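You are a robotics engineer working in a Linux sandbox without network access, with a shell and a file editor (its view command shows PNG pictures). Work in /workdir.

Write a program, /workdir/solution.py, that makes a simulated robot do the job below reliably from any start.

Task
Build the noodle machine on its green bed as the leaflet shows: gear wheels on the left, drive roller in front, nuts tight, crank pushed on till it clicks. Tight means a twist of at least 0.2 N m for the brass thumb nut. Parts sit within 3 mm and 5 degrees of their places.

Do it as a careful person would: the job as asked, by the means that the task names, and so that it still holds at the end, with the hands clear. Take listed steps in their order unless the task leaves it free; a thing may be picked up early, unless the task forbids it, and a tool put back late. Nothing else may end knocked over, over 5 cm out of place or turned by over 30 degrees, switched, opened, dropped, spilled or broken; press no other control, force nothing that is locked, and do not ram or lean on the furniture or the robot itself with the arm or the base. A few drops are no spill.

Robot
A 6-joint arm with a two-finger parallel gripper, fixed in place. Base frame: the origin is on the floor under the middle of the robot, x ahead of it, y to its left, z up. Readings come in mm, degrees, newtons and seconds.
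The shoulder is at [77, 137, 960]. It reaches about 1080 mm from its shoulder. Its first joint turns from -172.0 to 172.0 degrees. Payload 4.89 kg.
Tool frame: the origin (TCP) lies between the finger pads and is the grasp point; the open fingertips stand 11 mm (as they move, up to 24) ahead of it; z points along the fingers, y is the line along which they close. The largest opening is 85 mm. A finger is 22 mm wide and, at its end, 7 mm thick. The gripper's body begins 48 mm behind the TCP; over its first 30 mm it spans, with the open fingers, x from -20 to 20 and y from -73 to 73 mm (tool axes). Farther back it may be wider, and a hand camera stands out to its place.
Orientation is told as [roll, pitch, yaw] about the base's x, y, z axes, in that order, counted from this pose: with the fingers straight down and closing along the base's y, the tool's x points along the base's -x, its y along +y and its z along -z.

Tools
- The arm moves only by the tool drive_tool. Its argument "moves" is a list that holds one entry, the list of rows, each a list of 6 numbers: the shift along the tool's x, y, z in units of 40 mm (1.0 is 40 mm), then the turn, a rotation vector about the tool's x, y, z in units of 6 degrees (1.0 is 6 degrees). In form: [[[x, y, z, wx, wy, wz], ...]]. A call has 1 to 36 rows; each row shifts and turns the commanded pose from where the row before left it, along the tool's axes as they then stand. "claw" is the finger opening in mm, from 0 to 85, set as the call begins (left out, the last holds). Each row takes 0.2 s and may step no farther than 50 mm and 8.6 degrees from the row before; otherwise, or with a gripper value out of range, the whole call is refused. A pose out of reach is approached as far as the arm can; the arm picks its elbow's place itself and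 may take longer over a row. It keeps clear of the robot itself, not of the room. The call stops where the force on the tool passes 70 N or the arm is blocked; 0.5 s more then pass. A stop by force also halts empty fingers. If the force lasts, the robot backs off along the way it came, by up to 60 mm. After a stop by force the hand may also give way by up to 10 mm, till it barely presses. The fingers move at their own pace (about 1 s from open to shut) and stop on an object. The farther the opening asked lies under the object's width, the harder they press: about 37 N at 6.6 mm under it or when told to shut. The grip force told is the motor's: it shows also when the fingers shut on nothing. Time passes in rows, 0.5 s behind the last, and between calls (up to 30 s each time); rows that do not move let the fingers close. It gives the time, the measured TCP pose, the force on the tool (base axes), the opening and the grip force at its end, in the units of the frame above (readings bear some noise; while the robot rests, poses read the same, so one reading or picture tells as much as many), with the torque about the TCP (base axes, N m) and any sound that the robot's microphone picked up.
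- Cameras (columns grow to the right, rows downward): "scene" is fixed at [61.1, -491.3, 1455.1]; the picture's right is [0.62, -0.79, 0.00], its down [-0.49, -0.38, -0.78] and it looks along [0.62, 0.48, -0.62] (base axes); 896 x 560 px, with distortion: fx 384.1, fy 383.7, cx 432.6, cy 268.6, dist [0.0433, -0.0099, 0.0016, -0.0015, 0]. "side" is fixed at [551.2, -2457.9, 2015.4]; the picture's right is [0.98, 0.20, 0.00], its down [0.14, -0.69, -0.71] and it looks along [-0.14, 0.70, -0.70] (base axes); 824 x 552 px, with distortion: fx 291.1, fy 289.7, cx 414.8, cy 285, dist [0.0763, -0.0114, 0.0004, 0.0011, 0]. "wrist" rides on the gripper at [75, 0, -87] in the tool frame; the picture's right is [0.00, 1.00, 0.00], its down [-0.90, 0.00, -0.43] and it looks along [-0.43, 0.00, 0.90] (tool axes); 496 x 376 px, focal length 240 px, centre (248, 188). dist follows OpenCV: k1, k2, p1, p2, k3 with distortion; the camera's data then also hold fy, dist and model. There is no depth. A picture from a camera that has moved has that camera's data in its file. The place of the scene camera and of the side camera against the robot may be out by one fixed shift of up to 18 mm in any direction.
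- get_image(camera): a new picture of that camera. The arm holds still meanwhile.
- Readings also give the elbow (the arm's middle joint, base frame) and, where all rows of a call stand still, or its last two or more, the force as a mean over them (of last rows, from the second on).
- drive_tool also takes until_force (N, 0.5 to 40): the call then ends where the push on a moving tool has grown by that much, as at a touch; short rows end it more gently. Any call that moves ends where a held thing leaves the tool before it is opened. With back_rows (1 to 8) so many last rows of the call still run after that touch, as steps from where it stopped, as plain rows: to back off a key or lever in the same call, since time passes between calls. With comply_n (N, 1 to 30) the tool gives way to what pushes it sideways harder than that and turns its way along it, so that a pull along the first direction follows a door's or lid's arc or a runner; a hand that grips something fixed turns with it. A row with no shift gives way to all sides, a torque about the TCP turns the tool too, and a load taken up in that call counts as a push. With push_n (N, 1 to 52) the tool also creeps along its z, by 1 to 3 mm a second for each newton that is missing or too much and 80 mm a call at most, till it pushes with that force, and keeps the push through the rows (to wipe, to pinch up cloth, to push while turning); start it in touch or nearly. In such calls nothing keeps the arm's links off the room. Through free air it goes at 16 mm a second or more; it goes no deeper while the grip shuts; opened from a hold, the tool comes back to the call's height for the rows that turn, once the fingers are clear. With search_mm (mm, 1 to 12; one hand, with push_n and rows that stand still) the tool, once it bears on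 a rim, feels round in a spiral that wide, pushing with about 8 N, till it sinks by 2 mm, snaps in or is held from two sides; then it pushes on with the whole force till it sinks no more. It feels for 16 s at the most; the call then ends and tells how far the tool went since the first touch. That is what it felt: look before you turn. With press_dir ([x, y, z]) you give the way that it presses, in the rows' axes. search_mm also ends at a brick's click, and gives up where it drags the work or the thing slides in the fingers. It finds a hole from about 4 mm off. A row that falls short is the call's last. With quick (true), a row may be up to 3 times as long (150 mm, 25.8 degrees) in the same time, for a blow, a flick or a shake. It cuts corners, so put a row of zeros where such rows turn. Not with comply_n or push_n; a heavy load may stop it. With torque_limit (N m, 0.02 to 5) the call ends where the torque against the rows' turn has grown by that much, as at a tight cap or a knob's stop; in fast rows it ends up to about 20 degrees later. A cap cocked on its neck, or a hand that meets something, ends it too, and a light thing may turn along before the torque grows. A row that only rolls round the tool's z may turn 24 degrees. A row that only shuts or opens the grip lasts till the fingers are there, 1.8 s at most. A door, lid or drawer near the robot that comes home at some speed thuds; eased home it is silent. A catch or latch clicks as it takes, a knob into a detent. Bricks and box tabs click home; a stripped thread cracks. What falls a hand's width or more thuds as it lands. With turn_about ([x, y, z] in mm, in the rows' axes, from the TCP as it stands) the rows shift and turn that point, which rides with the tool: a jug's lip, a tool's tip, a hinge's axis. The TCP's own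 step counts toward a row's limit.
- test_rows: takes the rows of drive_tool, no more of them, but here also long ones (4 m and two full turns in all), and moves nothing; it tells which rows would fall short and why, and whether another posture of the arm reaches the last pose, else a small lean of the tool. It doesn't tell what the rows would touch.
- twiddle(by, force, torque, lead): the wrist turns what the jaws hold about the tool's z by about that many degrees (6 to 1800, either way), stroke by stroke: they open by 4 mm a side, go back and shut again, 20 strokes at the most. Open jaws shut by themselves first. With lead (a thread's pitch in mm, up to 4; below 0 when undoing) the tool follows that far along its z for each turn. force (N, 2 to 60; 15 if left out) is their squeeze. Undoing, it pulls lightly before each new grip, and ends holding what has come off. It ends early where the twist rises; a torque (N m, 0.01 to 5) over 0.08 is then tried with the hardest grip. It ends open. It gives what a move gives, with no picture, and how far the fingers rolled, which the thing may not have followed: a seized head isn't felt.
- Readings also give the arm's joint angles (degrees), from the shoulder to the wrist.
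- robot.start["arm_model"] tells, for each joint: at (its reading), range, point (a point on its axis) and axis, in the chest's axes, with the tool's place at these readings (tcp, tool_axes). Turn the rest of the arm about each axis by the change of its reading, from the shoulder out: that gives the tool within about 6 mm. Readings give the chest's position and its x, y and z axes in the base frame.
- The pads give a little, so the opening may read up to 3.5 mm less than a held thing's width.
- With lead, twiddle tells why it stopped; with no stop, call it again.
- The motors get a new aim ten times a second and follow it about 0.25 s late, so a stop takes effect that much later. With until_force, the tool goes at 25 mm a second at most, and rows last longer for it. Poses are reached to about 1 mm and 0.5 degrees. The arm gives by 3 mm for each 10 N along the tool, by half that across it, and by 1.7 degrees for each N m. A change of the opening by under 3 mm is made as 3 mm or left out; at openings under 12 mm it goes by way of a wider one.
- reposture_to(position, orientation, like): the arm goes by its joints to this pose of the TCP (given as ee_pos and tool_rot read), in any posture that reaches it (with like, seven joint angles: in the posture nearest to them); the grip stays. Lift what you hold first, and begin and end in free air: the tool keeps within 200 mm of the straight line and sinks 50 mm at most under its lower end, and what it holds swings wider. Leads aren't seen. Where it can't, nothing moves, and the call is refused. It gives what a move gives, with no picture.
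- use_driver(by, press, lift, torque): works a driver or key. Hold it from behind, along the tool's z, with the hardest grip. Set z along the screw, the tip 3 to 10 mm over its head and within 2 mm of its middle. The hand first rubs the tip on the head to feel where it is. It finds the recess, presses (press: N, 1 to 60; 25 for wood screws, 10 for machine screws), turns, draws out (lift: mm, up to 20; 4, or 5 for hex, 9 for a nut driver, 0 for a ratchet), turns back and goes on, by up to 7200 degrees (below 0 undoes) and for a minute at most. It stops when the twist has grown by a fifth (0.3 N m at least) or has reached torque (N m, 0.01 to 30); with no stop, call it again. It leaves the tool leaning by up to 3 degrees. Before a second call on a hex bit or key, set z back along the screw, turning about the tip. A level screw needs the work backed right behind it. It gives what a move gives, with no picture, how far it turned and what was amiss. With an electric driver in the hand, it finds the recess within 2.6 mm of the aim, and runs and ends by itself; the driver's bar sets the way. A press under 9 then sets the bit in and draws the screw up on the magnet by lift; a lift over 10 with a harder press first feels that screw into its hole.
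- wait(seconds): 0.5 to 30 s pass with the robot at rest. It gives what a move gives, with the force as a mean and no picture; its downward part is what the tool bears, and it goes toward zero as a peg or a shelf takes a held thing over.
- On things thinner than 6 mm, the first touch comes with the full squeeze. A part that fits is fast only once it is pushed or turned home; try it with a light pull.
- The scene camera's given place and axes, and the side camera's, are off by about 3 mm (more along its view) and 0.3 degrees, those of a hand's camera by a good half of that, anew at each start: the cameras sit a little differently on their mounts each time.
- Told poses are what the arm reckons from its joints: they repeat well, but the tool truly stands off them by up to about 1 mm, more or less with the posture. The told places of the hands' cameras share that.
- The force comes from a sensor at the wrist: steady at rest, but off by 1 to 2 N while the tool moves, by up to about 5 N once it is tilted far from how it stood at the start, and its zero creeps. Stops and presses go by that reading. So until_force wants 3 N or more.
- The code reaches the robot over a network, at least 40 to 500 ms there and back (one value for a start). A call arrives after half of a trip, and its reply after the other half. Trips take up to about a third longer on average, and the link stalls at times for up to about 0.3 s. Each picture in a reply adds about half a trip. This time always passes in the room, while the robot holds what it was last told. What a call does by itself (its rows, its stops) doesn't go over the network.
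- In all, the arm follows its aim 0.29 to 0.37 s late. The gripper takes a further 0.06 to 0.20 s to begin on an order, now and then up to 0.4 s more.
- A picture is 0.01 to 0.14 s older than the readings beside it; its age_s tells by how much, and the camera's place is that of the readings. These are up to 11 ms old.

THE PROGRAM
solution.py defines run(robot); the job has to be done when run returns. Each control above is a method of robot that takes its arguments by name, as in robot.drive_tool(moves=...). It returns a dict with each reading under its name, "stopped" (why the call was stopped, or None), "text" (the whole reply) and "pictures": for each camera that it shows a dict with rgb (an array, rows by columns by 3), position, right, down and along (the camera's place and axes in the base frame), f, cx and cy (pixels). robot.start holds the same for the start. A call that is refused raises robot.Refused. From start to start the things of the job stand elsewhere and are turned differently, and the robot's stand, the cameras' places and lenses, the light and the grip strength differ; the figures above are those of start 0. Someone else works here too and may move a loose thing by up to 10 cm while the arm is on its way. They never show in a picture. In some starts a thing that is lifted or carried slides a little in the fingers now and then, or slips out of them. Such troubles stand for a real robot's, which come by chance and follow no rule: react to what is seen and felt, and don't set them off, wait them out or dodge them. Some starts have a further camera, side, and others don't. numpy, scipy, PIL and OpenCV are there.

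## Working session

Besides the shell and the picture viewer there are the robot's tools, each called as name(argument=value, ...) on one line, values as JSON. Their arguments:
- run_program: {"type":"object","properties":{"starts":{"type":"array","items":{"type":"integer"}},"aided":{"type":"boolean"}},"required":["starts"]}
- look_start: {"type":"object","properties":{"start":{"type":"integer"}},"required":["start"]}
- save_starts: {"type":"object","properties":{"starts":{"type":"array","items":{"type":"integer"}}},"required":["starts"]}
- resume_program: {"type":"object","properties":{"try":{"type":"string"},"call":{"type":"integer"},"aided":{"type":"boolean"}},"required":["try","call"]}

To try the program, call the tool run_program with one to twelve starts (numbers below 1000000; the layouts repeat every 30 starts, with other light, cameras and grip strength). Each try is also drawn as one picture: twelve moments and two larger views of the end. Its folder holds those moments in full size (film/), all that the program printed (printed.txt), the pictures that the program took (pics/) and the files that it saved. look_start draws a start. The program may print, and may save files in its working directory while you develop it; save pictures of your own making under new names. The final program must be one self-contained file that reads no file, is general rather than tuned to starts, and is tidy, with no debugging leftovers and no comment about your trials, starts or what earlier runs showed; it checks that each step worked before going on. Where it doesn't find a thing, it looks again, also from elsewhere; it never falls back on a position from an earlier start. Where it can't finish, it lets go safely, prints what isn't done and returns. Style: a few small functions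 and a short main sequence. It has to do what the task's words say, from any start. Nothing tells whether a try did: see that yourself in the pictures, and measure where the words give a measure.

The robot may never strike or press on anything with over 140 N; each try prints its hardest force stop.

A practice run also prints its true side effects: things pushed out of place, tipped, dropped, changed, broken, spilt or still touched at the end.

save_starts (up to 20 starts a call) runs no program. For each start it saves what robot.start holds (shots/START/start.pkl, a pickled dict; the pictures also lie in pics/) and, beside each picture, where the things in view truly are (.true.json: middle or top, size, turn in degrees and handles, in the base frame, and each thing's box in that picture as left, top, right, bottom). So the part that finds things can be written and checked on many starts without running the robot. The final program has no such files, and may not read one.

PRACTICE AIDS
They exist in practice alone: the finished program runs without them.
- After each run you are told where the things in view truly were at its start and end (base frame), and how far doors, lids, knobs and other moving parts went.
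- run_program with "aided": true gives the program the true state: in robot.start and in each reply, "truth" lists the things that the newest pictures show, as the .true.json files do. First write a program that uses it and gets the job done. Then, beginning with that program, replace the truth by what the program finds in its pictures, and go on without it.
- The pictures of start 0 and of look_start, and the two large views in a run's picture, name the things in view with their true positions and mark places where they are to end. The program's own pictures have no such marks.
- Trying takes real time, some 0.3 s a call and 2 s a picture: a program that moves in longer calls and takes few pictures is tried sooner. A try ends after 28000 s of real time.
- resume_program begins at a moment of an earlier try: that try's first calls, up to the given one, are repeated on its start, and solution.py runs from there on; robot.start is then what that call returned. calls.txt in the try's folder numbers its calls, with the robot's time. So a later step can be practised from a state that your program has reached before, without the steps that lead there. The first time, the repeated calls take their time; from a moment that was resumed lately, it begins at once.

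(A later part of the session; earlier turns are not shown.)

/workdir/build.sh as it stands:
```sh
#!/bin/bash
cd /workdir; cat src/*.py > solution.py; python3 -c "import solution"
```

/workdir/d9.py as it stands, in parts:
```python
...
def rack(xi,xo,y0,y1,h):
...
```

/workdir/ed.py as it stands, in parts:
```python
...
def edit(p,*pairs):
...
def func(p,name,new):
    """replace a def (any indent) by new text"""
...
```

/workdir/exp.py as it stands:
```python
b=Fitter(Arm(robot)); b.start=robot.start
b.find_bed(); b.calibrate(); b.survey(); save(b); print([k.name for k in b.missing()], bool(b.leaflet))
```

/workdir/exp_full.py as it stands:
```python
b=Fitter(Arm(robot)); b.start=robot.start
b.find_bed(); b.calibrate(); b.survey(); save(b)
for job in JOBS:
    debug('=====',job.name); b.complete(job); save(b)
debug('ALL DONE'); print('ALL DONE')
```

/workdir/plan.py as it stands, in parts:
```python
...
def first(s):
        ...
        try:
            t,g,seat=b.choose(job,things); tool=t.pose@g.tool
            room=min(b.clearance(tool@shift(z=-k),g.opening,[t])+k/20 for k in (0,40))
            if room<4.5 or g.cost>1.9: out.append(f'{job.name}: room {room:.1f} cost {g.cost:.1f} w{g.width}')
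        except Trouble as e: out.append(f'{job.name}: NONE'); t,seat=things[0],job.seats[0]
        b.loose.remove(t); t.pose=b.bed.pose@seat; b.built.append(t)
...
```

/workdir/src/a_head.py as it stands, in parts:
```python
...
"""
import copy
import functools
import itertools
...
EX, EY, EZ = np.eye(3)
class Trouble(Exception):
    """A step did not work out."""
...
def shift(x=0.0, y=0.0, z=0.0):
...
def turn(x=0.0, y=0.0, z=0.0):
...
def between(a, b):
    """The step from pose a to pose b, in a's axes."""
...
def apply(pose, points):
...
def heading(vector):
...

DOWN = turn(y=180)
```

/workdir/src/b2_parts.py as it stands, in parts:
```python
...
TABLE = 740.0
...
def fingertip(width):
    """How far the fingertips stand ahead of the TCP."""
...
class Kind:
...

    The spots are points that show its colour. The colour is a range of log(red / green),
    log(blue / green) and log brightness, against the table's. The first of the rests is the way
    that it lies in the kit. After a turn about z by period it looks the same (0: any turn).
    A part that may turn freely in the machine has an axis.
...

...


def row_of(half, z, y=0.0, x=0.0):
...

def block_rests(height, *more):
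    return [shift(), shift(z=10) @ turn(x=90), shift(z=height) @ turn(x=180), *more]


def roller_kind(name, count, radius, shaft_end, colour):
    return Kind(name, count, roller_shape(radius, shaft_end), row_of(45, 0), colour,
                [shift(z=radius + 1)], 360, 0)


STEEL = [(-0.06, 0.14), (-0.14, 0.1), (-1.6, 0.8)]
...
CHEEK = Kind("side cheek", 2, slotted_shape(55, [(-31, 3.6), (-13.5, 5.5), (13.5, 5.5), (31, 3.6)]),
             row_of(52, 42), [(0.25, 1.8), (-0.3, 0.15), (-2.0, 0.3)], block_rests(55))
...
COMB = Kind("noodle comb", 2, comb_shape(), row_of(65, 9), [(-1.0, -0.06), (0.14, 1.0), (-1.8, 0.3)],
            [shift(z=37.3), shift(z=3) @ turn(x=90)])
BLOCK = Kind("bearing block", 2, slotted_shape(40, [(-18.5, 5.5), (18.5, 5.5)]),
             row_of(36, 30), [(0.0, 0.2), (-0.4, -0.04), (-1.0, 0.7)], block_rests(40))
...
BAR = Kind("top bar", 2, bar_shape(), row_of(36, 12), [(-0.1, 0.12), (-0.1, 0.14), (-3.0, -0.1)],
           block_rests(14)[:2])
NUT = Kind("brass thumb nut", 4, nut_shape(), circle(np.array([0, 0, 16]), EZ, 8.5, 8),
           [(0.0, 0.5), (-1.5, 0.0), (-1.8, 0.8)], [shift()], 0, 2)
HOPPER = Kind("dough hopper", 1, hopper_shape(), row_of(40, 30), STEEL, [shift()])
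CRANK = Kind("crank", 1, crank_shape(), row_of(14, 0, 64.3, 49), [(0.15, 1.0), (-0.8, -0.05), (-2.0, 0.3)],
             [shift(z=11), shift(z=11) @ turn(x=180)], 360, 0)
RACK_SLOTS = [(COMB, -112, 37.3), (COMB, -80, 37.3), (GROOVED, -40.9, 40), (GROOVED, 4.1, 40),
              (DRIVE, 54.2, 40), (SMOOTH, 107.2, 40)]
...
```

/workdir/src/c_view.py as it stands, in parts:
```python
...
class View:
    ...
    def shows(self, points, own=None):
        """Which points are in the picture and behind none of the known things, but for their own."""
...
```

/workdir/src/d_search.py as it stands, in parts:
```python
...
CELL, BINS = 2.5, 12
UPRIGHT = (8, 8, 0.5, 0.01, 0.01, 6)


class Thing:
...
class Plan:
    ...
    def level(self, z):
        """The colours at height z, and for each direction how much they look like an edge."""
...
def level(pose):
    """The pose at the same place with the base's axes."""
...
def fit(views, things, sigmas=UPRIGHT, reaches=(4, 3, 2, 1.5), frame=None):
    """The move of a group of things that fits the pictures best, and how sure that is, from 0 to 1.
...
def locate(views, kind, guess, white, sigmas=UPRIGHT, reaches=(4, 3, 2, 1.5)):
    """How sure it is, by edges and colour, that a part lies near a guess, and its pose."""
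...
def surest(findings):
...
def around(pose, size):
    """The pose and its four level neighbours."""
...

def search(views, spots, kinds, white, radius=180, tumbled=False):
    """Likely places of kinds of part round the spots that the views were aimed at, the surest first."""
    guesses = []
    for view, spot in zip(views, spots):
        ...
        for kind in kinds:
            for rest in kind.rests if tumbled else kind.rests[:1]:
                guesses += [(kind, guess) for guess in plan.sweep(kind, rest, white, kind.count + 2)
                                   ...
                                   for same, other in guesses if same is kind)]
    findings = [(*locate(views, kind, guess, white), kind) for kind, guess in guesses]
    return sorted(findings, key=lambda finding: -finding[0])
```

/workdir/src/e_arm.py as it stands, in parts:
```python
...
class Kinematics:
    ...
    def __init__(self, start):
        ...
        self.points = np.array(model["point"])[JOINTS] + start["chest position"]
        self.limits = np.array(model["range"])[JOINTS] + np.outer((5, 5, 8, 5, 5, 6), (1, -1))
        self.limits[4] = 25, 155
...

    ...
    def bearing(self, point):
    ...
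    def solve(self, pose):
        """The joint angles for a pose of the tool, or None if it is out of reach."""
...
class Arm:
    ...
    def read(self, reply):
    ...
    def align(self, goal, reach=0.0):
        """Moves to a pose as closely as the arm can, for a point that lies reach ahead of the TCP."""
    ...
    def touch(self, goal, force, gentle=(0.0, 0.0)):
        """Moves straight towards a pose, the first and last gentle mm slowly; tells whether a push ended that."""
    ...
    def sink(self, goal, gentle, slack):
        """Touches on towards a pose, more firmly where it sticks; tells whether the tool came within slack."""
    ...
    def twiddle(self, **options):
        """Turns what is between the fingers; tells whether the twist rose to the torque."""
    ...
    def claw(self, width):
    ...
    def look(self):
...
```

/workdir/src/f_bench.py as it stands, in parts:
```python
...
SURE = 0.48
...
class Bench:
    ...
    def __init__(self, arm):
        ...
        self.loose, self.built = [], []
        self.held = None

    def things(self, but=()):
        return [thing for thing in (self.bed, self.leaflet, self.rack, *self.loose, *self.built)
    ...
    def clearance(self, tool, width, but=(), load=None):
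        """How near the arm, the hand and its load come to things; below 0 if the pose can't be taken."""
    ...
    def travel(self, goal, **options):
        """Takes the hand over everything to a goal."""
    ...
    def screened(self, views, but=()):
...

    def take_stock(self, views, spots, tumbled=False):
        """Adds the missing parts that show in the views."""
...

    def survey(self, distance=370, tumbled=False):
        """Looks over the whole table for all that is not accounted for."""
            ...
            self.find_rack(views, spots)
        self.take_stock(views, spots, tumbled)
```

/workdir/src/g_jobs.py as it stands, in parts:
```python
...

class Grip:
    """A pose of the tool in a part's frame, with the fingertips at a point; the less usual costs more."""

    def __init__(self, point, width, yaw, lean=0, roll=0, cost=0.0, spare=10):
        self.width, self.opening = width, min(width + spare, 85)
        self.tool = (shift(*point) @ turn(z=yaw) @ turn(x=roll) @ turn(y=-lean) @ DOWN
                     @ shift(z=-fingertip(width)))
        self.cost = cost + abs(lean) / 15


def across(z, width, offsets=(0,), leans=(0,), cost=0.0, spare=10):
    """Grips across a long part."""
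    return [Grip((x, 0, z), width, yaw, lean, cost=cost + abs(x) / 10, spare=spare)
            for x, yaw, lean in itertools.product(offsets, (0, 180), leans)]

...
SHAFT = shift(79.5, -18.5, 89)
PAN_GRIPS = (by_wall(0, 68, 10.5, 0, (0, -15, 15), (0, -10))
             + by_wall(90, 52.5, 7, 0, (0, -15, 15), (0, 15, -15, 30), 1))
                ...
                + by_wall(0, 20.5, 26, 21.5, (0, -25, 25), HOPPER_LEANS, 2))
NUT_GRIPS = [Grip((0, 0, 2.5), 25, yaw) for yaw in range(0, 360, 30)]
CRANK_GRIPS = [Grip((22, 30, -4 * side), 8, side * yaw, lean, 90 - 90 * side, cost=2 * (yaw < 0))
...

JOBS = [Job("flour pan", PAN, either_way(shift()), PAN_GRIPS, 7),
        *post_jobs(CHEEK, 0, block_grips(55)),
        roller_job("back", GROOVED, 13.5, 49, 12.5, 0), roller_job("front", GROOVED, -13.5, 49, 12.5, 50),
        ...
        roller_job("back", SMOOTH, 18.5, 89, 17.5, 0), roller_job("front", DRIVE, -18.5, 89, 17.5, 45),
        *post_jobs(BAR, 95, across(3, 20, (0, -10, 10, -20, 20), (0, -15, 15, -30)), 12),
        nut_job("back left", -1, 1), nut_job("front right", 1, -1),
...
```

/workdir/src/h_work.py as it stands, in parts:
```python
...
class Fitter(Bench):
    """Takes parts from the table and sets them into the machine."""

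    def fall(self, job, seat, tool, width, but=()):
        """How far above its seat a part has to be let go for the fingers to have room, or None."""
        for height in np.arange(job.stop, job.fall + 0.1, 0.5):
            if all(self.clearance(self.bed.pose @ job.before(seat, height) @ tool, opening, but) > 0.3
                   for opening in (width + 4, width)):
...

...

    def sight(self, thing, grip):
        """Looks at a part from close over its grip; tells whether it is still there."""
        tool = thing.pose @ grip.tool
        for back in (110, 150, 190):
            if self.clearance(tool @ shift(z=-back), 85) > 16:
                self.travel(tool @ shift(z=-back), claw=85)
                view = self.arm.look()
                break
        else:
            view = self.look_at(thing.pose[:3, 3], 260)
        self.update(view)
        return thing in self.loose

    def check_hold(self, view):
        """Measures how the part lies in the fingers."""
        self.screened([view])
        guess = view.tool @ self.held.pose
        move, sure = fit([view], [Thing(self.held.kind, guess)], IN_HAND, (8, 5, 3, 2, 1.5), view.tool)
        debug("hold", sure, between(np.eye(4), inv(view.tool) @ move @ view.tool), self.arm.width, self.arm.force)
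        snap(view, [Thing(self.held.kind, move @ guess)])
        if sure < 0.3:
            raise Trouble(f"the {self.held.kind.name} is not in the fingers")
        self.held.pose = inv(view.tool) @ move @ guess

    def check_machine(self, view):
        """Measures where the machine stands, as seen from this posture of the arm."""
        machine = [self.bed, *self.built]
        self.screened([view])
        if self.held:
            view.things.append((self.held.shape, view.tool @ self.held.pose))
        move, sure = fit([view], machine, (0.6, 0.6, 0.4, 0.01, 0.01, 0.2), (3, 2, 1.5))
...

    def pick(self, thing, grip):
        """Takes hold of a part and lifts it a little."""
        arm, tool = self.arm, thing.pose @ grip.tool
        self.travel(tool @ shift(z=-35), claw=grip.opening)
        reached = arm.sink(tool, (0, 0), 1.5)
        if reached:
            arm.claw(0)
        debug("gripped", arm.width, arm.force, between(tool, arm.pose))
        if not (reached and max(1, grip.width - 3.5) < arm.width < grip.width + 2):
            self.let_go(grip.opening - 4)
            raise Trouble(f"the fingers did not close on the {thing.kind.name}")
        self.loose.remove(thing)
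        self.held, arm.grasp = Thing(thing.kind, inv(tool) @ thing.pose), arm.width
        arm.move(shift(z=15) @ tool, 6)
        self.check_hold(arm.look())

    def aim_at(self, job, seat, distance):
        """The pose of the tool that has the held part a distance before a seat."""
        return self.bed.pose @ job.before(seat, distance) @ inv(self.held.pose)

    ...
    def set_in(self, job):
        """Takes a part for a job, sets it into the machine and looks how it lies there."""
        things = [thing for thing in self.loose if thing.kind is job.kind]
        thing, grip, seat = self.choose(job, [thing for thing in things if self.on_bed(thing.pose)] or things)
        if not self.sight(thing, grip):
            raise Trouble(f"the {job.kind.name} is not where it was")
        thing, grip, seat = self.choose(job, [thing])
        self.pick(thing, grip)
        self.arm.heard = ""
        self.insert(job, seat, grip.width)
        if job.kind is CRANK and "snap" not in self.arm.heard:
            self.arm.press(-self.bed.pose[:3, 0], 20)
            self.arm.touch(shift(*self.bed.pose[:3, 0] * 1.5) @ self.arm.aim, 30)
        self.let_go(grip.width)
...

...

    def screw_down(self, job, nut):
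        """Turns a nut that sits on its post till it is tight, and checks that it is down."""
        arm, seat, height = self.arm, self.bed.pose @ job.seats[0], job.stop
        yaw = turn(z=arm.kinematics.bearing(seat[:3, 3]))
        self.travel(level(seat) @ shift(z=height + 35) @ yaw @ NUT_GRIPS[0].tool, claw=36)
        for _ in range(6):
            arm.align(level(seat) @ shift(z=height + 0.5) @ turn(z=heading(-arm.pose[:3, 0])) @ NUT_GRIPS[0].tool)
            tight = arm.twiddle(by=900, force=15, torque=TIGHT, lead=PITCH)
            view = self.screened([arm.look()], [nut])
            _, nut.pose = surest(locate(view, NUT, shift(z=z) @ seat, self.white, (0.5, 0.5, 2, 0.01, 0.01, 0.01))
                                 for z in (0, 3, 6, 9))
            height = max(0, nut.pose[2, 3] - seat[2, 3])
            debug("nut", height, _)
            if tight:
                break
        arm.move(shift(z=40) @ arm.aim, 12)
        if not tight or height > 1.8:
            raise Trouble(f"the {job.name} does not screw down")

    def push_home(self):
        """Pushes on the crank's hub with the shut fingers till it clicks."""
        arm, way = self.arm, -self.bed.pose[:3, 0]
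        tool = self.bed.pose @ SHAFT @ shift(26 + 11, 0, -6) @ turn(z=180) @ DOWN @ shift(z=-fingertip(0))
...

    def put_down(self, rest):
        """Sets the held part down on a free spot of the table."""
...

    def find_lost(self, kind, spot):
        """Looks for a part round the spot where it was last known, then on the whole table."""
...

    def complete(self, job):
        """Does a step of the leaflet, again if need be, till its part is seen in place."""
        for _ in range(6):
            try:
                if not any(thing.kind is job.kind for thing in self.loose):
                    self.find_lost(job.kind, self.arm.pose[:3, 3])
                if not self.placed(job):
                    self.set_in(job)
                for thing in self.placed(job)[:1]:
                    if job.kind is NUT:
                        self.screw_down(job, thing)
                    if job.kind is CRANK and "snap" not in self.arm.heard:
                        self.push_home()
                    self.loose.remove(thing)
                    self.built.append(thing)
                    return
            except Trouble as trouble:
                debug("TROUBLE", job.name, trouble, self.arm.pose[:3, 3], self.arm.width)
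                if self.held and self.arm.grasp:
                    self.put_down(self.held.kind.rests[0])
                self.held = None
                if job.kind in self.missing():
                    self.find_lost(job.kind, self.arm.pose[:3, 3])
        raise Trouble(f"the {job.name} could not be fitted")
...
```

```bash
cd /workdir && cp -r src src_v1 && grep -a 'twiddle' runs/023_start4/replies.txt | head -3 | sed 's/joint angles.*chest axes//' | cut -c1-700; python3 - <<'E'
from ed import *
edit('b2_','''def block_rests(height, *more):
    return [shift(), shift(z=10) @ turn(x=90), shift(z=height) @ turn(x=180), *more]
''','''def block_rests(height):
    return [shift(), shift(z=60) @ turn(y=90), shift(z=10) @ turn(x=90), shift(z=height) @ turn(x=180)]
''','[shift(z=radius + 1)], 360, 0)','[shift(z=40), shift(z=radius + 1)], 360, 0)',
'[shift(z=37.3), shift(z=3) @ turn(x=90)])','[shift(z=37.3), shift(z=43.6), shift(z=3) @ turn(x=90)])',
'block_rests(14)[:2])','block_rests(14)[:3])',
'''[(0.0, 0.5), (-1.5, 0.0), (-1.8, 0.8)], [shift()], 0, 2)''','''[(0.0, 0.5), (-1.5, 0.0), (-1.8, 0.8)],
           [shift(), shift(z=12.5) @ turn(x=90), shift(z=16) @ turn(x=180)], 0, 2)''',
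'''row_of(40, 30), STEEL, [shift()])''','''row_of(40, 30), STEEL,
              [shift(), shift(z=11.1) @ turn(x=68.5), shift(z=40) @ turn(x=180)])''',
'''The first of the rests is the way
    that it lies in the kit. After''','''The first of the rests is the way
    that it lies in the kit, and each of them is farther from that than the one before. After''')
func('g_jobs','Grip','''
class Grip:
    """A pose of the tool in a part's frame, with the fingertips depth beyond a point.

    The less usual a grip is, the more it costs. With a tilt, the hand comes in rolled by that
    much more, and the part swings into line as the fingers close.
    """

    def __init__(self, point, width, yaw, lean=0, roll=0, cost=0.0, spare=10, depth=0, tilt=0):
        self.width, self.opening = width, min(width + spare, 85)
        self.tool, self.start = (shift(*point) @ turn(z=yaw) @ turn(x=angle) @ turn(y=-lean) @ DOWN
                                 @ shift(z=depth - fingertip(width)) for angle in (roll, roll + tilt))
        self.cost = cost + abs(lean) / 15 + abs(tilt) / 6
''')
func('g_jobs','by_wall','''
def by_wall(side, distance, z, offsets, leans, cost=0.0, slope=0.0, depth=0, tilts=(0,)):
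    """Grips on the wall of a vessel that faces a side, and on the wall opposite."""
    return [Grip(apply(turn(z=side + half), (x, -distance, z)), 3, side + half + 90 - 90 * hand, lean, hand * slope,
                 cost + abs(x) / 10, 13, depth, hand * tilt)
            for half, x, hand, lean, tilt in itertools.product((0, 180), offsets, (1, -1), leans, tilts)]


def all_round(axis, width, points):
    """Grips that close along an axis, from every side: for turning a part over."""
    ways = {"x": [(90, 0), (-90, 0)], "y": [(0, 0), (180, 0)], "z": [(0, 90), (0, -90)]}[axis]
    return [Grip(point, width, yaw, lean, roll) for point, (yaw, roll), lean
            in itertools.product(points, ways, range(0, 360, 15))]


def block_pinches(height):
    return all_round("y", 20, [(0, 0, height / 2)]) + all_round("z", height, [(0, 0, height / 2)])
''')
s=open('src/g_jobs.py').read()
a=s.index('PAN_GRIPS = '); b=s.index('NUT_GRIPS = ')
s=s[:a]+'''PAN_GRIPS = by_wall(0, 68, 10.5, (0, -15, 15), (0, -10)) + by_wall(90, 52.5, 7, (0, -15, 15), (0, 15, -15, 30), 1)
BAR_GRIPS = (across(3, 20, (0, -10, 10, -20, 20), (0, -15, 15, -30))
             + [Grip((0, 0, 15), 8, yaw, cost=2.5) for yaw in range(0, 360, 30)])
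HOPPER_GRIPS = (across(26, 55, (0, -25, 25), range(0, 51, 10), spare=14)
                + by_wall(90, 52.3, 34, (0,), range(-45, 46, 9), 2, depth=8)
                + by_wall(0, 23.3, 33, (0, -25, 25), range(0, 41, 10), 2, 21.5, 7.5, (0, 7, 14)))
'''+s[b:]
s=s.replace('across(3, 20, (0, -10, 10, -20, 20), (0, -15, 15, -30)), 12),','BAR_GRIPS, 12),')
s=s.replace('''
JOBS = [''','''PINCHES = {CHEEK: block_pinches(55), BLOCK: block_pinches(40),
           BAR: all_round("y", 20, [(0, 0, 7)]) + all_round("z", 14, [(-22, 0, 7), (22, 0, 7)]),
           NUT: all_round("x", 25, [(0, 0, 10)]), COMB: all_round("z", 29, [(0, y, -4) for y in (-2, 2)])}

JOBS = [''')
open('src/g_jobs.py','w').write(s)
E
tail -5 src/g_jobs.py
```

```text
[261] twiddle {'by': 900, 'force': 15, 'torque': 0.35, 'lead': 1.25} 0 t: 659.8 | ee_pos: [511.2, 285.9, 893.5] | tool_rot: [-0.3, -0.6, 32.6] | wrist_force: [-0.8, 1.0, -0.4] | mean force: [-0.62, 0.93, -0.62] | torque: [-0.13, -0.12, 0.0] | width: 38.0 | gripper_force: 0.1 | : [[1.0, 0.0, 0.0], [0.0, 1.0, 0.0], [0.0, 0.0, 1.0]] | fingers rolled: 900.0 | strokes: 7
[264] twiddle {'by': 900, 'force': 15, 'torque': 0.35, 'lead': 1.25} 0 t: 726.6 | ee_pos: [511.5, 286.4, 890.0] | tool_rot: [-0.4, 0.4, 32.5] | wrist_force: [-0.5, 1.2, -0.6] | mean force: [-0.7, 1.23, -0.68] | torque: [-0.19, -0.08, 0.01] | width: 36.0 | gripper_force: 0.1 | : [[1.0, 0.0, 0.0], [0.0, 1.0, 0.0], [0.0, 0.0, 1.0]] | fingers rolled: 900.0 | strokes: 7
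[267] twiddle {'by': 900, 'force': 15, 'torque': 0.35, 'lead': 1.25} 0 t: 766.6 | ee_pos: [510.8, 285.9, 888.0] | tool_rot: [0.2, -0.1, -0.9] | wrist_force: [-0.7, 1.1, -0.8] | mean force: [-0.79, 1.24, -0.89] | torque: [-0.16, -0.08, 0.01] | width: 36.0 | gripper_force: 0.1 | : [[1.0, 0.0, 0.0], [0.0, 1.0, 0.0], [0.0, 0.0, 1.0]] | fingers rolled: 370.0 | strokes: 5 | stopped: the twist at the wrist rose to the torque asked for
        nut_job("back left", -1, 1), nut_job("front right", 1, -1),
        nut_job("back right", 1, 1), nut_job("front left", -1, -1),
        Job("dough hopper", HOPPER, either_way(shift(z=109)), HOPPER_GRIPS, 11),
        Job("crank", CRANK, [SHAFT @ turn(x=roll) for roll in (15, 30, 45, 135, 150, 165)], CRANK_GRIPS,
            16, 6, 0, EX)]
```

```bash
cd /workdir && python3 - <<'E'
from ed import *
edit('e_arm','np.outer((5, 5, 8, 5, 5, 6), (1, -1))','np.outer((5, 5, 12, 5, 5, 6), (1, -1))')
edit('d_search','''def search(views, spots, kinds, white, radius=180, tumbled=False):
    """Likely places of kinds of part round the spots that the views were aimed at, the surest first."""
''','''def search(views, spots, kinds, white, radius=180, lifts=()):
    """Likely places of kinds of part round the spots that the views were aimed at, the surest first.

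    With lifts, the parts may lie in any of their ways, at these heights over the table.
    """
''','''for rest in kind.rests if tumbled else kind.rests[:1]:''','''for rest in [shift(z=lift) @ rest for lift in lifts for rest in kind.rests] or kind.rests[:1]:''',
'''    findings = [(*locate(views, kind, guess, white), kind) for kind, guess in guesses]
''','''    sigmas = ASKEW if any(lifts) else UPRIGHT
    findings = [(*locate(views, kind, guess, white, sigmas), kind) for kind, guess in guesses]
''','UPRIGHT = (8, 8, 0.5, 0.01, 0.01, 6)\n','UPRIGHT, ASKEW = (8, 8, 0.5, 0.01, 0.01, 6), (8, 8, 8, 8, 8, 8)\n')
func('f_bench','take_stock','''
    def take_stock(self, views, spots, lifts=()):
        """Adds the missing parts that show in the views."""
        sigmas = ASKEW if any(lifts) else UPRIGHT
        for sure, pose, kind in search(self.screened(views), spots, self.missing(), self.white, lifts=lifts):
            if sure > SURE - 0.12 and kind in self.missing() and self.room([(kind.shape, pose)], [self.rack]) > -2:
                sure, pose = surest(locate(self.screened(views), kind, guess, self.white, sigmas, (2, 1.5, 1.5))
                                    for guess in around(pose, 3))
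                debug("found", kind.name, sure, pose[:3, 3], heading(pose[:3, 0]), pose[:3, 2])
                if sure > SURE:
                    self.loose.append(Thing(kind, pose))
                    if lifts: snap(views[0], self.loose[-1:])
''')
edit('f_bench','def survey(self, distance=370, tumbled=False):','def survey(self, distance=370, lifts=()):',
'self.take_stock(views, spots, tumbled)','''self.take_stock(views, spots, lifts)
        self.spots = self.spots or [(a.pose[:2, 3] + b.pose[:2, 3]) / 2
                                    for a, b in itertools.combinations_with_replacement(self.loose, 2)]

    def look_round(self, spot):
        """Looks from two sides at a spot, for parts that have left their places or have come to lie there."""
        spot = np.r_[spot[:2], TABLE + 10]
        views = [self.look_at(spot, 340, self.arm.kinematics.bearing(spot) + swing) for swing in (-35, 35)]
        for view in views:
            self.update(view, 450)
        for lifts in ((0,), (8, 24), (50, 80, 110)):
            self.take_stock(views, [spot, spot], lifts)

    def racked(self):
        """The parts that lie in the slots of the rack."""
        slots = [(kind, self.rack.pose @ shift(0, y, z)) for kind, y, z in RACK_SLOTS] if self.rack else []
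        return [thing for thing in self.loose
                if any(kind is thing.kind and norm(between(slot, thing.pose)[:3]) < 2.5 for kind, slot in slots)]

    def update(self, view, reach=330):
        """Checks the loose things that show in a view; those that have gone are forgotten."""
        racked = self.racked()
        if racked and view.shows(np.array([thing.pose[:3, 3] + 20 * EZ for thing in racked])).any():
            move, sure = fit(self.screened([view]), [self.rack, *racked], (2, 2, .5, .01, .01, 1))
            debug("rack", sure, between(self.rack.pose, move @ self.rack.pose))
            for thing in (self.rack, *racked) if sure > 0.4 else ():
                thing.pose = move @ thing.pose
        for thing in list(self.loose):
            self.screened([view], [thing])
            near = norm(thing.pose[:3, 3] - view.pose[:3, 3]) < reach
            if near and view.shows(apply(thing.pose, thing.shape.cloud)).mean() > 0.75:
                sigmas = (0.3, 0.3, 0.2, 0.01, 0.01, 0.2) if thing in racked else (3, 3, 0.3, 0.01, 0.01, 3)
                sure, pose = locate([view], thing.kind, thing.pose, self.white, sigmas, (3, 2, 1.5))
                debug("  see", thing.kind.name, sure, between(thing.pose, pose)[[0, 1, 2, 5]])
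                if sure > SURE - 0.15:
                    thing.pose = pose
                elif thing not in racked:
                    self.loose.remove(thing)
                    self.last_seen[thing.kind] = thing.pose[:3, 3]
        snap(view, self.loose)

    def free_places(self, kind, rest):
        """Poses in which a part could be left at rest: in the rack, or on the table between the kit's parts."""
        slots = [self.rack.pose @ shift(0, y, z) for same, y, z in RACK_SLOTS if same is kind and self.rack]
        if slots:
            places = [slot for slot in slots if self.room([(kind.shape, slot)], [self.rack]) > 0]
            rails = self.rack.pose @ shift(0, -96, 47.5)
            return places + [rails @ turn(x=tilt) @ half for tilt in (45, -45, 0) for half in either_way(np.eye(4))
                             if kind is COMB]
        taken = np.vstack([apply(thing.pose, thing.shape.cloud)[:, :2] for thing in self.things()])
        spots = sorted(self.spots, key=lambda spot: -norm(taken - spot, axis=1).min())[:6]
        places = [shift(*spot, TABLE) @ turn(z=yaw) @ half @ shift(*-kind.shape.middle * (1, 1, 0))
                  for spot in spots for yaw in range(0, 360, 45) for half in either_way(rest)]
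        return [place for place in places if self.room([(kind.shape, shift(z=8) @ place)]) > 8]''',
'''        self.held = None

    def things''','''        self.held, self.spots, self.last_seen = None, [], {}

    def things''')
edit('f_bench','''for half in either_way(rest)]
''','''for half in either_way(rest)]
''')
func('h_work','update','')
func('g_jobs','either_way','')
edit('a_head','''DOWN = turn(y=180)''','''def either_way(pose):
    return [pose, pose @ turn(z=180)]


DOWN = turn(y=180)''')
edit('f_bench','''places = [shift(*spot, TABLE) @ turn(z=yaw) @ half @ shift(*-kind.shape.middle * (1, 1, 0))
                  for spot in spots for yaw in range(0, 360, 45) for half in either_way(rest)]''',
'''rest = shift(*-apply(rest, kind.shape.middle) * (1, 1, 0)) @ rest
        places = [shift(*spot, TABLE) @ turn(z=yaw) @ rest for spot in spots for yaw in range(0, 360, 45)]''')

func('h_work','choose','''
    def grip_room(self, thing, grip):
        """The clearance that the hand has on its way to a grip."""
        tool = thing.pose @ grip.start
        if tool[2, 2] > -0.45 or self.arm.kinematics.solve(shift(z=50) @ tool) is None:
            return -100.0
        return min(self.clearance(tool @ shift(z=-back), grip.opening, [thing]) + back / 20 for back in (0, 40))

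    def choose(self, job, things):
        """The part, the grip and the seat that leave the hand the most room, or None."""
        best = -np.inf, None
        for grip, thing in itertools.product(job.grips, things):
            cost = grip.cost + 3 * self.missed.count(grip)
            room = self.grip_room(thing, grip) if 5 - cost > best[0] else 0
            for seat in job.seats if room > 1 and min(room, 5) - cost > best[0] else ():
                fall = self.fall(job, seat, grip.tool, grip.width, [thing])
                ends = [self.arm.kinematics.solve(pose) for pose in (
                    thing.pose @ grip.start, self.bed.pose @ shift(z=130 - seat[2, 3] / 2) @ seat @ grip.tool)]
                if fall is not None and ends[1] is not None:
                    twist = max(abs(ends[0][5]), abs(ends[1][5]), 90) - 90
                    snug = 3 - self.clearance(self.bed.pose @ job.before(seat, fall) @ grip.tool, grip.width + 4)
                    score = min(room, 5) - cost - (fall - job.stop) / 5 - twist / 40 - max(snug, 0) / 2
                    if score > best[0]:
                        best = score, (thing, grip, seat)
        if best[1]: debug("choose", best[0], best[1][1].cost, best[1][1].width, best[1][1].tool[:3, 3], best[1][1].tool[:3, 2])
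        return best[1]
''')
func('h_work','sight','''
    def sight(self, thing, grip):
        """Looks at a part from close over its grip, to see whether it is still there and just where."""
        tool = thing.pose @ grip.start
        for back in (110, 150, 190):
            if self.clearance(tool @ shift(z=-back), 85) > 16:
                self.travel(tool @ shift(z=-back), claw=85)
                view = self.arm.look()
                break
        else:
            view = self.look_at(thing.pose[:3, 3], 260)
        self.update(view)
        if thing not in self.loose:
            raise Trouble(f"the {thing.kind.name} is not where it was")
''')
func('h_work','check_hold','''
    def check_hold(self, view):
        """Measures how the part lies in the fingers, also where it has slid or swung in them."""
        self.screened([view])
        pads, best = view.tool @ shift(z=fingertip(self.arm.width) - 7), (0.0, None)
        for swing, slide in [(0, 0), (0, 6), (10, 0), (-10, 0), (22, 3), (-22, 3)]:
            guess = pads @ shift(z=slide) @ turn(y=swing) @ inv(pads) @ view.tool @ self.held.pose
            move, sure = fit([view], [Thing(self.held.kind, guess)], IN_HAND, (8, 5, 3, 2, 1.5), view.tool)
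            best = surest([best, (sure - 0.04 * bool(swing or slide), move @ guess)])
            if best[0] > 0.5:
                break
        debug("hold", best[0], best[0] and between(np.eye(4), inv(view.tool) @ best[1] @ inv(self.held.pose)), self.arm.width, self.arm.force)
        if best[0] < 0.3:
            raise Trouble(f"the {self.held.kind.name} does not show clearly in the fingers")
        snap(view, [Thing(self.held.kind, best[1])])
        self.held.pose = inv(view.tool) @ best[1]
''')
func('h_work','pick','''
    def pick(self, thing, grip):
        """Takes hold of a part and lifts it a little."""
        arm, tool = self.arm, thing.pose @ grip.start
        self.travel(tool @ shift(z=-35), claw=grip.opening)
        reached = arm.sink(tool, (0, 0), 2.5)
        if reached:
            arm.claw(0)
        debug("gripped", arm.width, arm.force, between(tool, arm.pose))
        if not (reached and max(1, grip.width - 3.5) < arm.width < grip.width + 2):
            self.missed.append(grip)
            self.let_go(grip.opening - 4)
            raise Trouble(f"the fingers did not close on the {thing.kind.name}")
        self.loose.remove(thing)
        self.held = Thing(thing.kind, shift(*between(arm.pose, tool)[:3] * (1, 0, 1)) @ inv(grip.tool))
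        arm.grasp = arm.width
        arm.move(shift(z=15) @ tool, 6)
        self.check_hold(arm.look())
''')
edit('h_work','''        things = [thing for thing in self.loose if thing.kind is job.kind]
        thing, grip, seat = self.choose(job, [thing for thing in things if self.on_bed(thing.pose)] or things)
        if not self.sight(thing, grip):
            raise Trouble(f"the {job.kind.name} is not where it was")
        thing, grip, seat = self.choose(job, [thing])
        self.pick(thing, grip)
''','''        things = [thing for thing in self.loose if thing.kind is job.kind]
        things = [thing for thing in things if self.on_bed(thing.pose)] or things
        plan = self.choose(job, things)
        if plan:
            self.sight(*plan[:2])
            plan = self.choose(job, plan[:1])
        if not plan:
            return self.turn_over(things[0], job.grips + PINCHES.get(job.kind, []))
        thing, grip, seat = plan
        self.pick(thing, grip)
''','''    """Takes parts from the table and sets them into the machine."""
''','''    """Takes parts from the table and sets them into the machine."""

    def __init__(self, arm):
        super().__init__(arm)
        self.missed = []
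''')
func('h_work','screw_down','''
    def screw_down(self, job, nut):
        """Turns a nut that sits on its post till it is down and the twist has twice risen to tight."""
        arm, seat, height, stops = self.arm, self.bed.pose @ job.seats[0], job.stop, 0
        yaw = turn(z=arm.kinematics.bearing(seat[:3, 3]))
        self.travel(level(seat) @ shift(z=height + 35) @ yaw @ NUT_GRIPS[0].tool, claw=36)
        for _ in range(8):
            arm.align(level(seat) @ shift(z=height + 0.5) @ turn(z=heading(-arm.pose[:3, 0])) @ NUT_GRIPS[0].tool)
            tight = arm.twiddle(by=900, force=15, torque=TIGHT, lead=PITCH)
            view = self.screened([arm.look()], [nut])
            sure, nut.pose = surest(locate(view, NUT, shift(z=z) @ seat, self.white, (0.5, 0.5, 2, 0.01, 0.01, 0.01))
                                    for z in (0, 3, 6, 9))
            height = max(0, nut.pose[2, 3] - seat[2, 3])
            debug("nut", height, sure)
            stops = stops + 1 if tight else 0
            if stops > 1 and height < 3.5 or sure < 0.25:
                break
        arm.move(shift(z=40) @ arm.aim, 12)
        if stops < 2 or height > 3.5:
            self.loose.remove(nut)
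            raise Trouble(f"the {job.name} does not screw down")
''')
func('h_work','put_down','''
    def free_place(self, kind, rests, tool, width, but=()):
        """The first place at which a part that is held in some way can be left, in the first of the rests that fits."""
        for rest in rests:
            if kind is COMB or (rest @ tool)[2, 2] < -0.45:
                for place in self.free_places(kind, rest):
                    if (place @ tool)[2, 2] < -0.45 and all(
                            self.clearance(place @ tool @ shift(z=-back), width, but) > 2 + back / 8 for back in (0, 40)):
                        return place
        return None

    def put_down(self, rests):
        """Sets the held part down gently, out of the way."""
        arm, kind = self.arm, self.held.kind
        place = self.free_place(kind, rests, inv(self.held.pose), arm.width + 8)
        if place is None:
            raise Trouble(f"there is no place to put the {kind.name} down")
        self.travel(shift(z=30) @ place @ inv(self.held.pose))
        with contextlib.suppress(Trouble):
            self.check_hold(arm.look())
        tool = place @ inv(self.held.pose)
        arm.align(shift(z=25) @ tool)
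        arm.touch(shift(z=-3) @ tool, 4, (0, 12))
        debug("put down", place[:3, 3], place[:3, 2], between(tool, arm.pose))
        self.let_go(arm.width + 4)

    def turn_over(self, thing, grips):
        """Takes a part that offers no grip for its job, and puts it down nearer to upright, where it has room."""
        kind, free = thing.kind, [(min(self.grip_room(thing, grip), 4) - 3 * self.missed.count(grip), grip) for grip in grips]
        for rest in (half for rest in kind.rests for half in either_way(rest)):
            options = [(room - 6 * max((thing.pose @ grip.start)[2, 2], (rest @ grip.tool)[2, 2]), grip)
                       for room, grip in free if room > 1]
            for _, grip in sorted(options, key=lambda option: -option[0]):
                if self.free_place(kind, [rest], grip.tool, grip.width + 8, [thing]) is not None:
                    self.sight(thing, grip)
                    self.pick(thing, grip)
                    return self.put_down([rest])
        self.loose.remove(thing)
        self.last_seen[kind] = thing.pose[:3, 3]
        raise Trouble(f"there is no free grip on the {kind.name}")
''')
func('h_work','find_lost','''
    def recover(self, job):
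        """Empties the hand and finds out where the parts lie now: near the hand, else on the whole table."""
        if self.arm.grasp:
            self.put_down([half for rest in self.held.kind.rests for half in either_way(rest)])
        self.held, spot = None, self.last_seen.pop(job.kind, self.arm.pose[:3, 3])
        if job.kind in self.missing() and self.on_bed(shift(*spot)):
            self.inspect(job, job.seats[0])
        if not self.placed(job):
            self.look_round(spot)
        for distance, lifts in ((370, (0,)), (300, (0, 16))):
            if job.kind in self.missing():
                self.survey(distance, lifts)
        if job.kind in self.missing():
            raise Trouble(f"a {job.kind.name} is not to be found")
''')
func('h_work','complete','''
    def complete(self, job):
        """Does a step of the leaflet, again if need be, till its part is seen in place."""
        self.missed, reason = [], "it does not stay in its place"
        for attempt in range(8):
            try:
                if attempt or job.kind in self.missing():
                    self.recover(job)
                if not self.placed(job):
                    self.set_in(job)
                for thing in self.placed(job)[:1]:
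                    if job.kind is NUT:
                        self.screw_down(job, thing)
                    if job.kind is CRANK and "snap" not in self.arm.heard:
                        self.push_home()
                    self.loose.remove(thing)
                    self.built.append(thing)
                    return
            except Trouble as trouble:
                debug("TROUBLE", job.name, trouble, self.arm.pose[:3, 3], self.arm.width)
                reason = trouble
        raise Trouble(reason)
''')
edit('a_head','import copy\n','import contextlib\nimport copy\n')
E
./build.sh; sed -i 's/t,g,seat=b.choose(job,things); tool=t.pose@g.tool/t,g,seat=b.choose(job,things); tool=t.pose@g.start/; s/except Trouble as e/except TypeError as e/' plan.py
(python3 plan.py 0 1 2 3 4 5 6 7 8 9 > o1.txt &  python3 plan.py 10 11 12 13 14 15 16 17 18 > o2.txt; wait); cat o1.txt o2.txt
```

```text
0 21 ['left top bar: room 19.0 cost 2.5 w8', 'right top bar: room 18.0 cost 2.5 w8', 'dough hopper: room 24.4 cost 2.0 w3']
1 16 ['right bearing block: room 17.0 cost 2.0 w20', 'left top bar: room 9.7 cost 2.5 w8', 'right top bar: room 2.2 cost 2.5 w8', 'front left thumb nut: NONE']
2 17 ['left top bar: room 18.3 cost 2.5 w8', 'right top bar: room 18.1 cost 2.5 w8', 'dough hopper: room 19.3 cost 2.0 w3']
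3 29 ['right bearing block: room 5.2 cost 2.0 w20', 'left top bar: room 18.9 cost 2.5 w8', 'right top bar: room 18.6 cost 2.5 w8', 'dough hopper: room 14.5 cost 4.3 w3']
4 22 ['front grooved roller: NONE', 'front long drive roller: NONE', 'left top bar: room 18.7 cost 2.5 w8', 'right top bar: room 17.9 cost 2.5 w8', 'front left thumb nut: NONE']
5 16 ['right side cheek: room 3.7 cost 0.0 w20', 'left top bar: room 19.6 cost 2.5 w8', 'right top bar: room 19.0 cost 2.5 w8', 'dough hopper: room 12.1 cost 2.0 w3']
6 28 ['flour pan: room 1.7 cost 0.0 w3', 'left top bar: room 18.9 cost 2.5 w8', 'right top bar: room 17.1 cost 2.5 w8', 'dough hopper: room 17.0 cost 2.6 w3']
7 20 ['left top bar: room 18.2 cost 2.5 w8', 'right top bar: room 19.4 cost 2.5 w8']
8 25 ['right side cheek: room 9.5 cost 2.0 w20', 'front grooved roller: NONE', 'front long drive roller: NONE', 'left top bar: room 19.3 cost 2.5 w8', 'right top bar: room 18.4 cost 2.5 w8']
9 18 ['left top bar: room 18.5 cost 2.5 w8', 'right top bar: room 18.4 cost 2.5 w8', 'dough hopper: room 22.9 cost 2.7 w3']
10 23 ['left top bar: room 18.5 cost 2.5 w8', 'right top bar: room 18.2 cost 2.5 w8']
11 24 ['right bearing block: room 17.1 cost 4.0 w20', 'left top bar: room 18.9 cost 2.5 w8', 'right top bar: room 19.0 cost 2.5 w8', 'dough hopper: room 2.1 cost 0.0 w55']
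12 18 ['left top bar: room 18.6 cost 2.5 w8', 'right top bar: room 8.3 cost 2.5 w8', 'dough hopper: room 25.0 cost 2.0 w55']
13 8 ['left top bar: room 17.9 cost 2.5 w8', 'right top bar: NONE', 'front left thumb nut: NONE', 'dough hopper: room 5.4 cost 2.0 w55']
14 12 ['left top bar: room 9.2 cost 2.5 w8', 'right top bar: room 4.8 cost 2.0 w20']
15 28 ['left top bar: room 19.1 cost 2.5 w8', 'right top bar: room 19.1 cost 2.5 w8', 'dough hopper: room 24.1 cost 2.0 w3']
16 26 ['left top bar: room 18.5 cost 2.5 w8', 'right top bar: room 18.8 cost 2.5 w8']
17 28 ['left top bar: room 18.3 cost 2.5 w8', 'right top bar: room 19.0 cost 2.5 w8', 'crank: room 3.0 cost 0.0 w8']
18 22 ['left top bar: room 18.6 cost 2.5 w8', 'right top bar: room 9.7 cost 2.5 w8']
```

```bash
cd /workdir && cat > d17.py <<'E'
from plan import *
b=first(4); k=b.arm.kinematics; lim=k.limits.copy(); print(lim); k.limits=lim+[-20,20]
for job in (JOBS[4],JOBS[10],JOBS[16]):
    for g in job.grips[:2]:
        for seat in job.seats[:1]:
            print(job.name,k.solve(b.bed.pose@seat@g.tool),k.solve(b.bed.pose@shift(z=130-seat[2,3]/2)@seat@g.tool))
b=first(13); print([(inv(b.bed.pose)@t.pose)[:2].round(1) for t in b.loose if t.kind is BAR])
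b=first(1); print([(inv(b.bed.pose)@t.pose)[:2,3].round(1) for t in b.loose if t.kind is NUT],[t.pose[:2,3].round(1) for t in b.loose if t.kind is NUT])
E
python3 d17.py
```

```text
[[-165.  165.]
 [ -90.  107.]
 [  14.  152.]
 [ -61.  268.]
 [  25.  155.]
 [-169.  169.]]
front grooved roller [ 21.56  42.05 151.53 241.53 106.33 104.23] [ 21.56  11.38 152.51 211.84 106.34 104.23]
front grooved roller [ 21.56  42.05 151.53 241.53 106.33 -75.77] [ 21.56  11.38 152.52 211.85 106.33 -75.77]
front long drive roller [ 20.72  24.09 152.81 219.99 104.47 104.95] [ 20.72   0.64 150.38 194.12 104.47 104.95]
front long drive roller [ 20.71  24.09 152.82 220.   104.47 -75.05] [ 20.71   0.64 150.39 194.12 104.47 -75.05]
front left thumb nut [ 21.64   5.18 124.96 130.14  90.   111.62] [ 21.64  -1.45 118.59 117.14  90.   111.62]
front left thumb nut [ 21.64   5.18 124.96 130.14  90.    81.62] [ 21.64  -1.46 118.59 117.14  90.    81.62]
[array([[  0. ,  -1. ,  -0. , 248.6],
       [  1. ,   0. ,   0. ,  79.6]]), array([[  -0.9,    0.3,   -0. ,  253.1],
       [  -0.3,   -0.9,    0. , -157.1]])]
[array([333.9, -94.4]), array([272.5,  43.2]), array([331.,  86.]), array([315.7, -12.9])] [array([370.3, -14.1]), array([508.,  47.]), array([550.7, -11.7]), array([451.8,   3.9])]
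```

```bash
cd /workdir && python3 - <<'E'
from ed import *
edit('e_arm','''np.outer((5, 5, 12, 5, 5, 6), (1, -1))
        self.limits[4] = 25, 155''','''(5, -5)
        self.limits[2, 0], self.limits[4] = 14, (25, 155)''')
edit('g_jobs','Grip((0, 0, 15), 8, yaw, cost=2.5)','Grip((0, 0, 15), 8, yaw, cost=4.5)')
E
./build.sh;(python3 plan.py 0 1 2 3 4 5 6 7 8 9 > o1.txt &  python3 plan.py 10 11 12 13 14 15 16 17 18 > o2.txt; wait); cat o1.txt o2.txt
```

```text
0 21 ['dough hopper: room 24.4 cost 2.0 w3']
1 16 ['right top bar: room 2.2 cost 4.5 w8']
2 17 ['dough hopper: room 19.3 cost 2.0 w3']
3 34 ['right bearing block: room 5.2 cost 2.0 w20', 'dough hopper: room 14.5 cost 4.3 w3']
4 27 []
5 16 ['right side cheek: room 3.7 cost 0.0 w20', 'dough hopper: room 12.1 cost 2.0 w3']
6 31 ['flour pan: room 1.7 cost 0.0 w3', 'dough hopper: room 17.0 cost 2.6 w3']
7 21 []
8 29 []
9 17 ['dough hopper: room 22.9 cost 2.7 w3']
10 24 []
11 29 ['dough hopper: room 2.1 cost 0.0 w55']
12 20 ['right top bar: room 4.4 cost 0.0 w20', 'dough hopper: room 25.0 cost 2.0 w55']
13 13 ['right top bar: room 4.6 cost 2.0 w20', 'dough hopper: room 5.4 cost 2.0 w55']
14 18 []
15 33 ['dough hopper: room 24.1 cost 2.0 w3']
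16 28 []
17 31 ['crank: room 3.0 cost 0.0 w8']
18 22 []
```

```bash
cd /workdir && python3 - <<'E'
from ed import *
edit('g_jobs','[Grip((0, 0, 15), 8, yaw, cost=4.5) for yaw in range(0, 360, 30)])','[Grip((0, 0, 15 + abs(lean) / 6), 8, yaw, lean, cost=4.5)\n                for yaw in (0, 90, 180, 270) for lean in (0, 12, -12)])')
edit('h_work','if 5 - cost > best[0] else 0','if cost < -best[0] else 0',
'''            for seat in job.seats if room > 1 and min(room, 5) - cost > best[0] else ():
''','''            cost += 1.5 * max(5 - room, 0)
            for seat in job.seats if room > 1 and cost < -best[0] else ():
''','score = min(room, 5) - cost - (fall','score = -cost - (fall')
s=open('src/h_work.py').read()
s=s.replace('best = -np.inf, None\n        for grip, thing in','best = np.inf, None\n        for grip, thing in').replace('cost < -best[0]','cost < best[0]')
s=s.replace('''                    score = -cost - (fall - job.stop) / 5 - twist / 40 - max(snug, 0) / 2
                    if score > best[0]:
                        best = score, (thing, grip, seat)
''','''                    total = cost + (fall - job.stop) / 5 + twist / 40 + max(snug, 0) / 2
                    best = min(best, (total, (thing, grip, seat)), key=lambda option: option[0])
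''')
open('src/h_work.py','w').write(s)
E
./build.sh; cp exp_full.py exp.py; (python3 plan.py 1 6 > o1.txt &  python3 plan.py 11 17 > o2.txt; wait); cat o1.txt o2.txt
```

```text
1 15 ['right top bar: room 9.2 cost 5.3 w8']
6 24 ['flour pan: room 1.7 cost 0.0 w3', 'dough hopper: room 17.0 cost 2.6 w3']
11 26 ['dough hopper: room 20.5 cost 2.6 w3']
17 27 ['crank: room 3.0 cost 0.0 w8']
```

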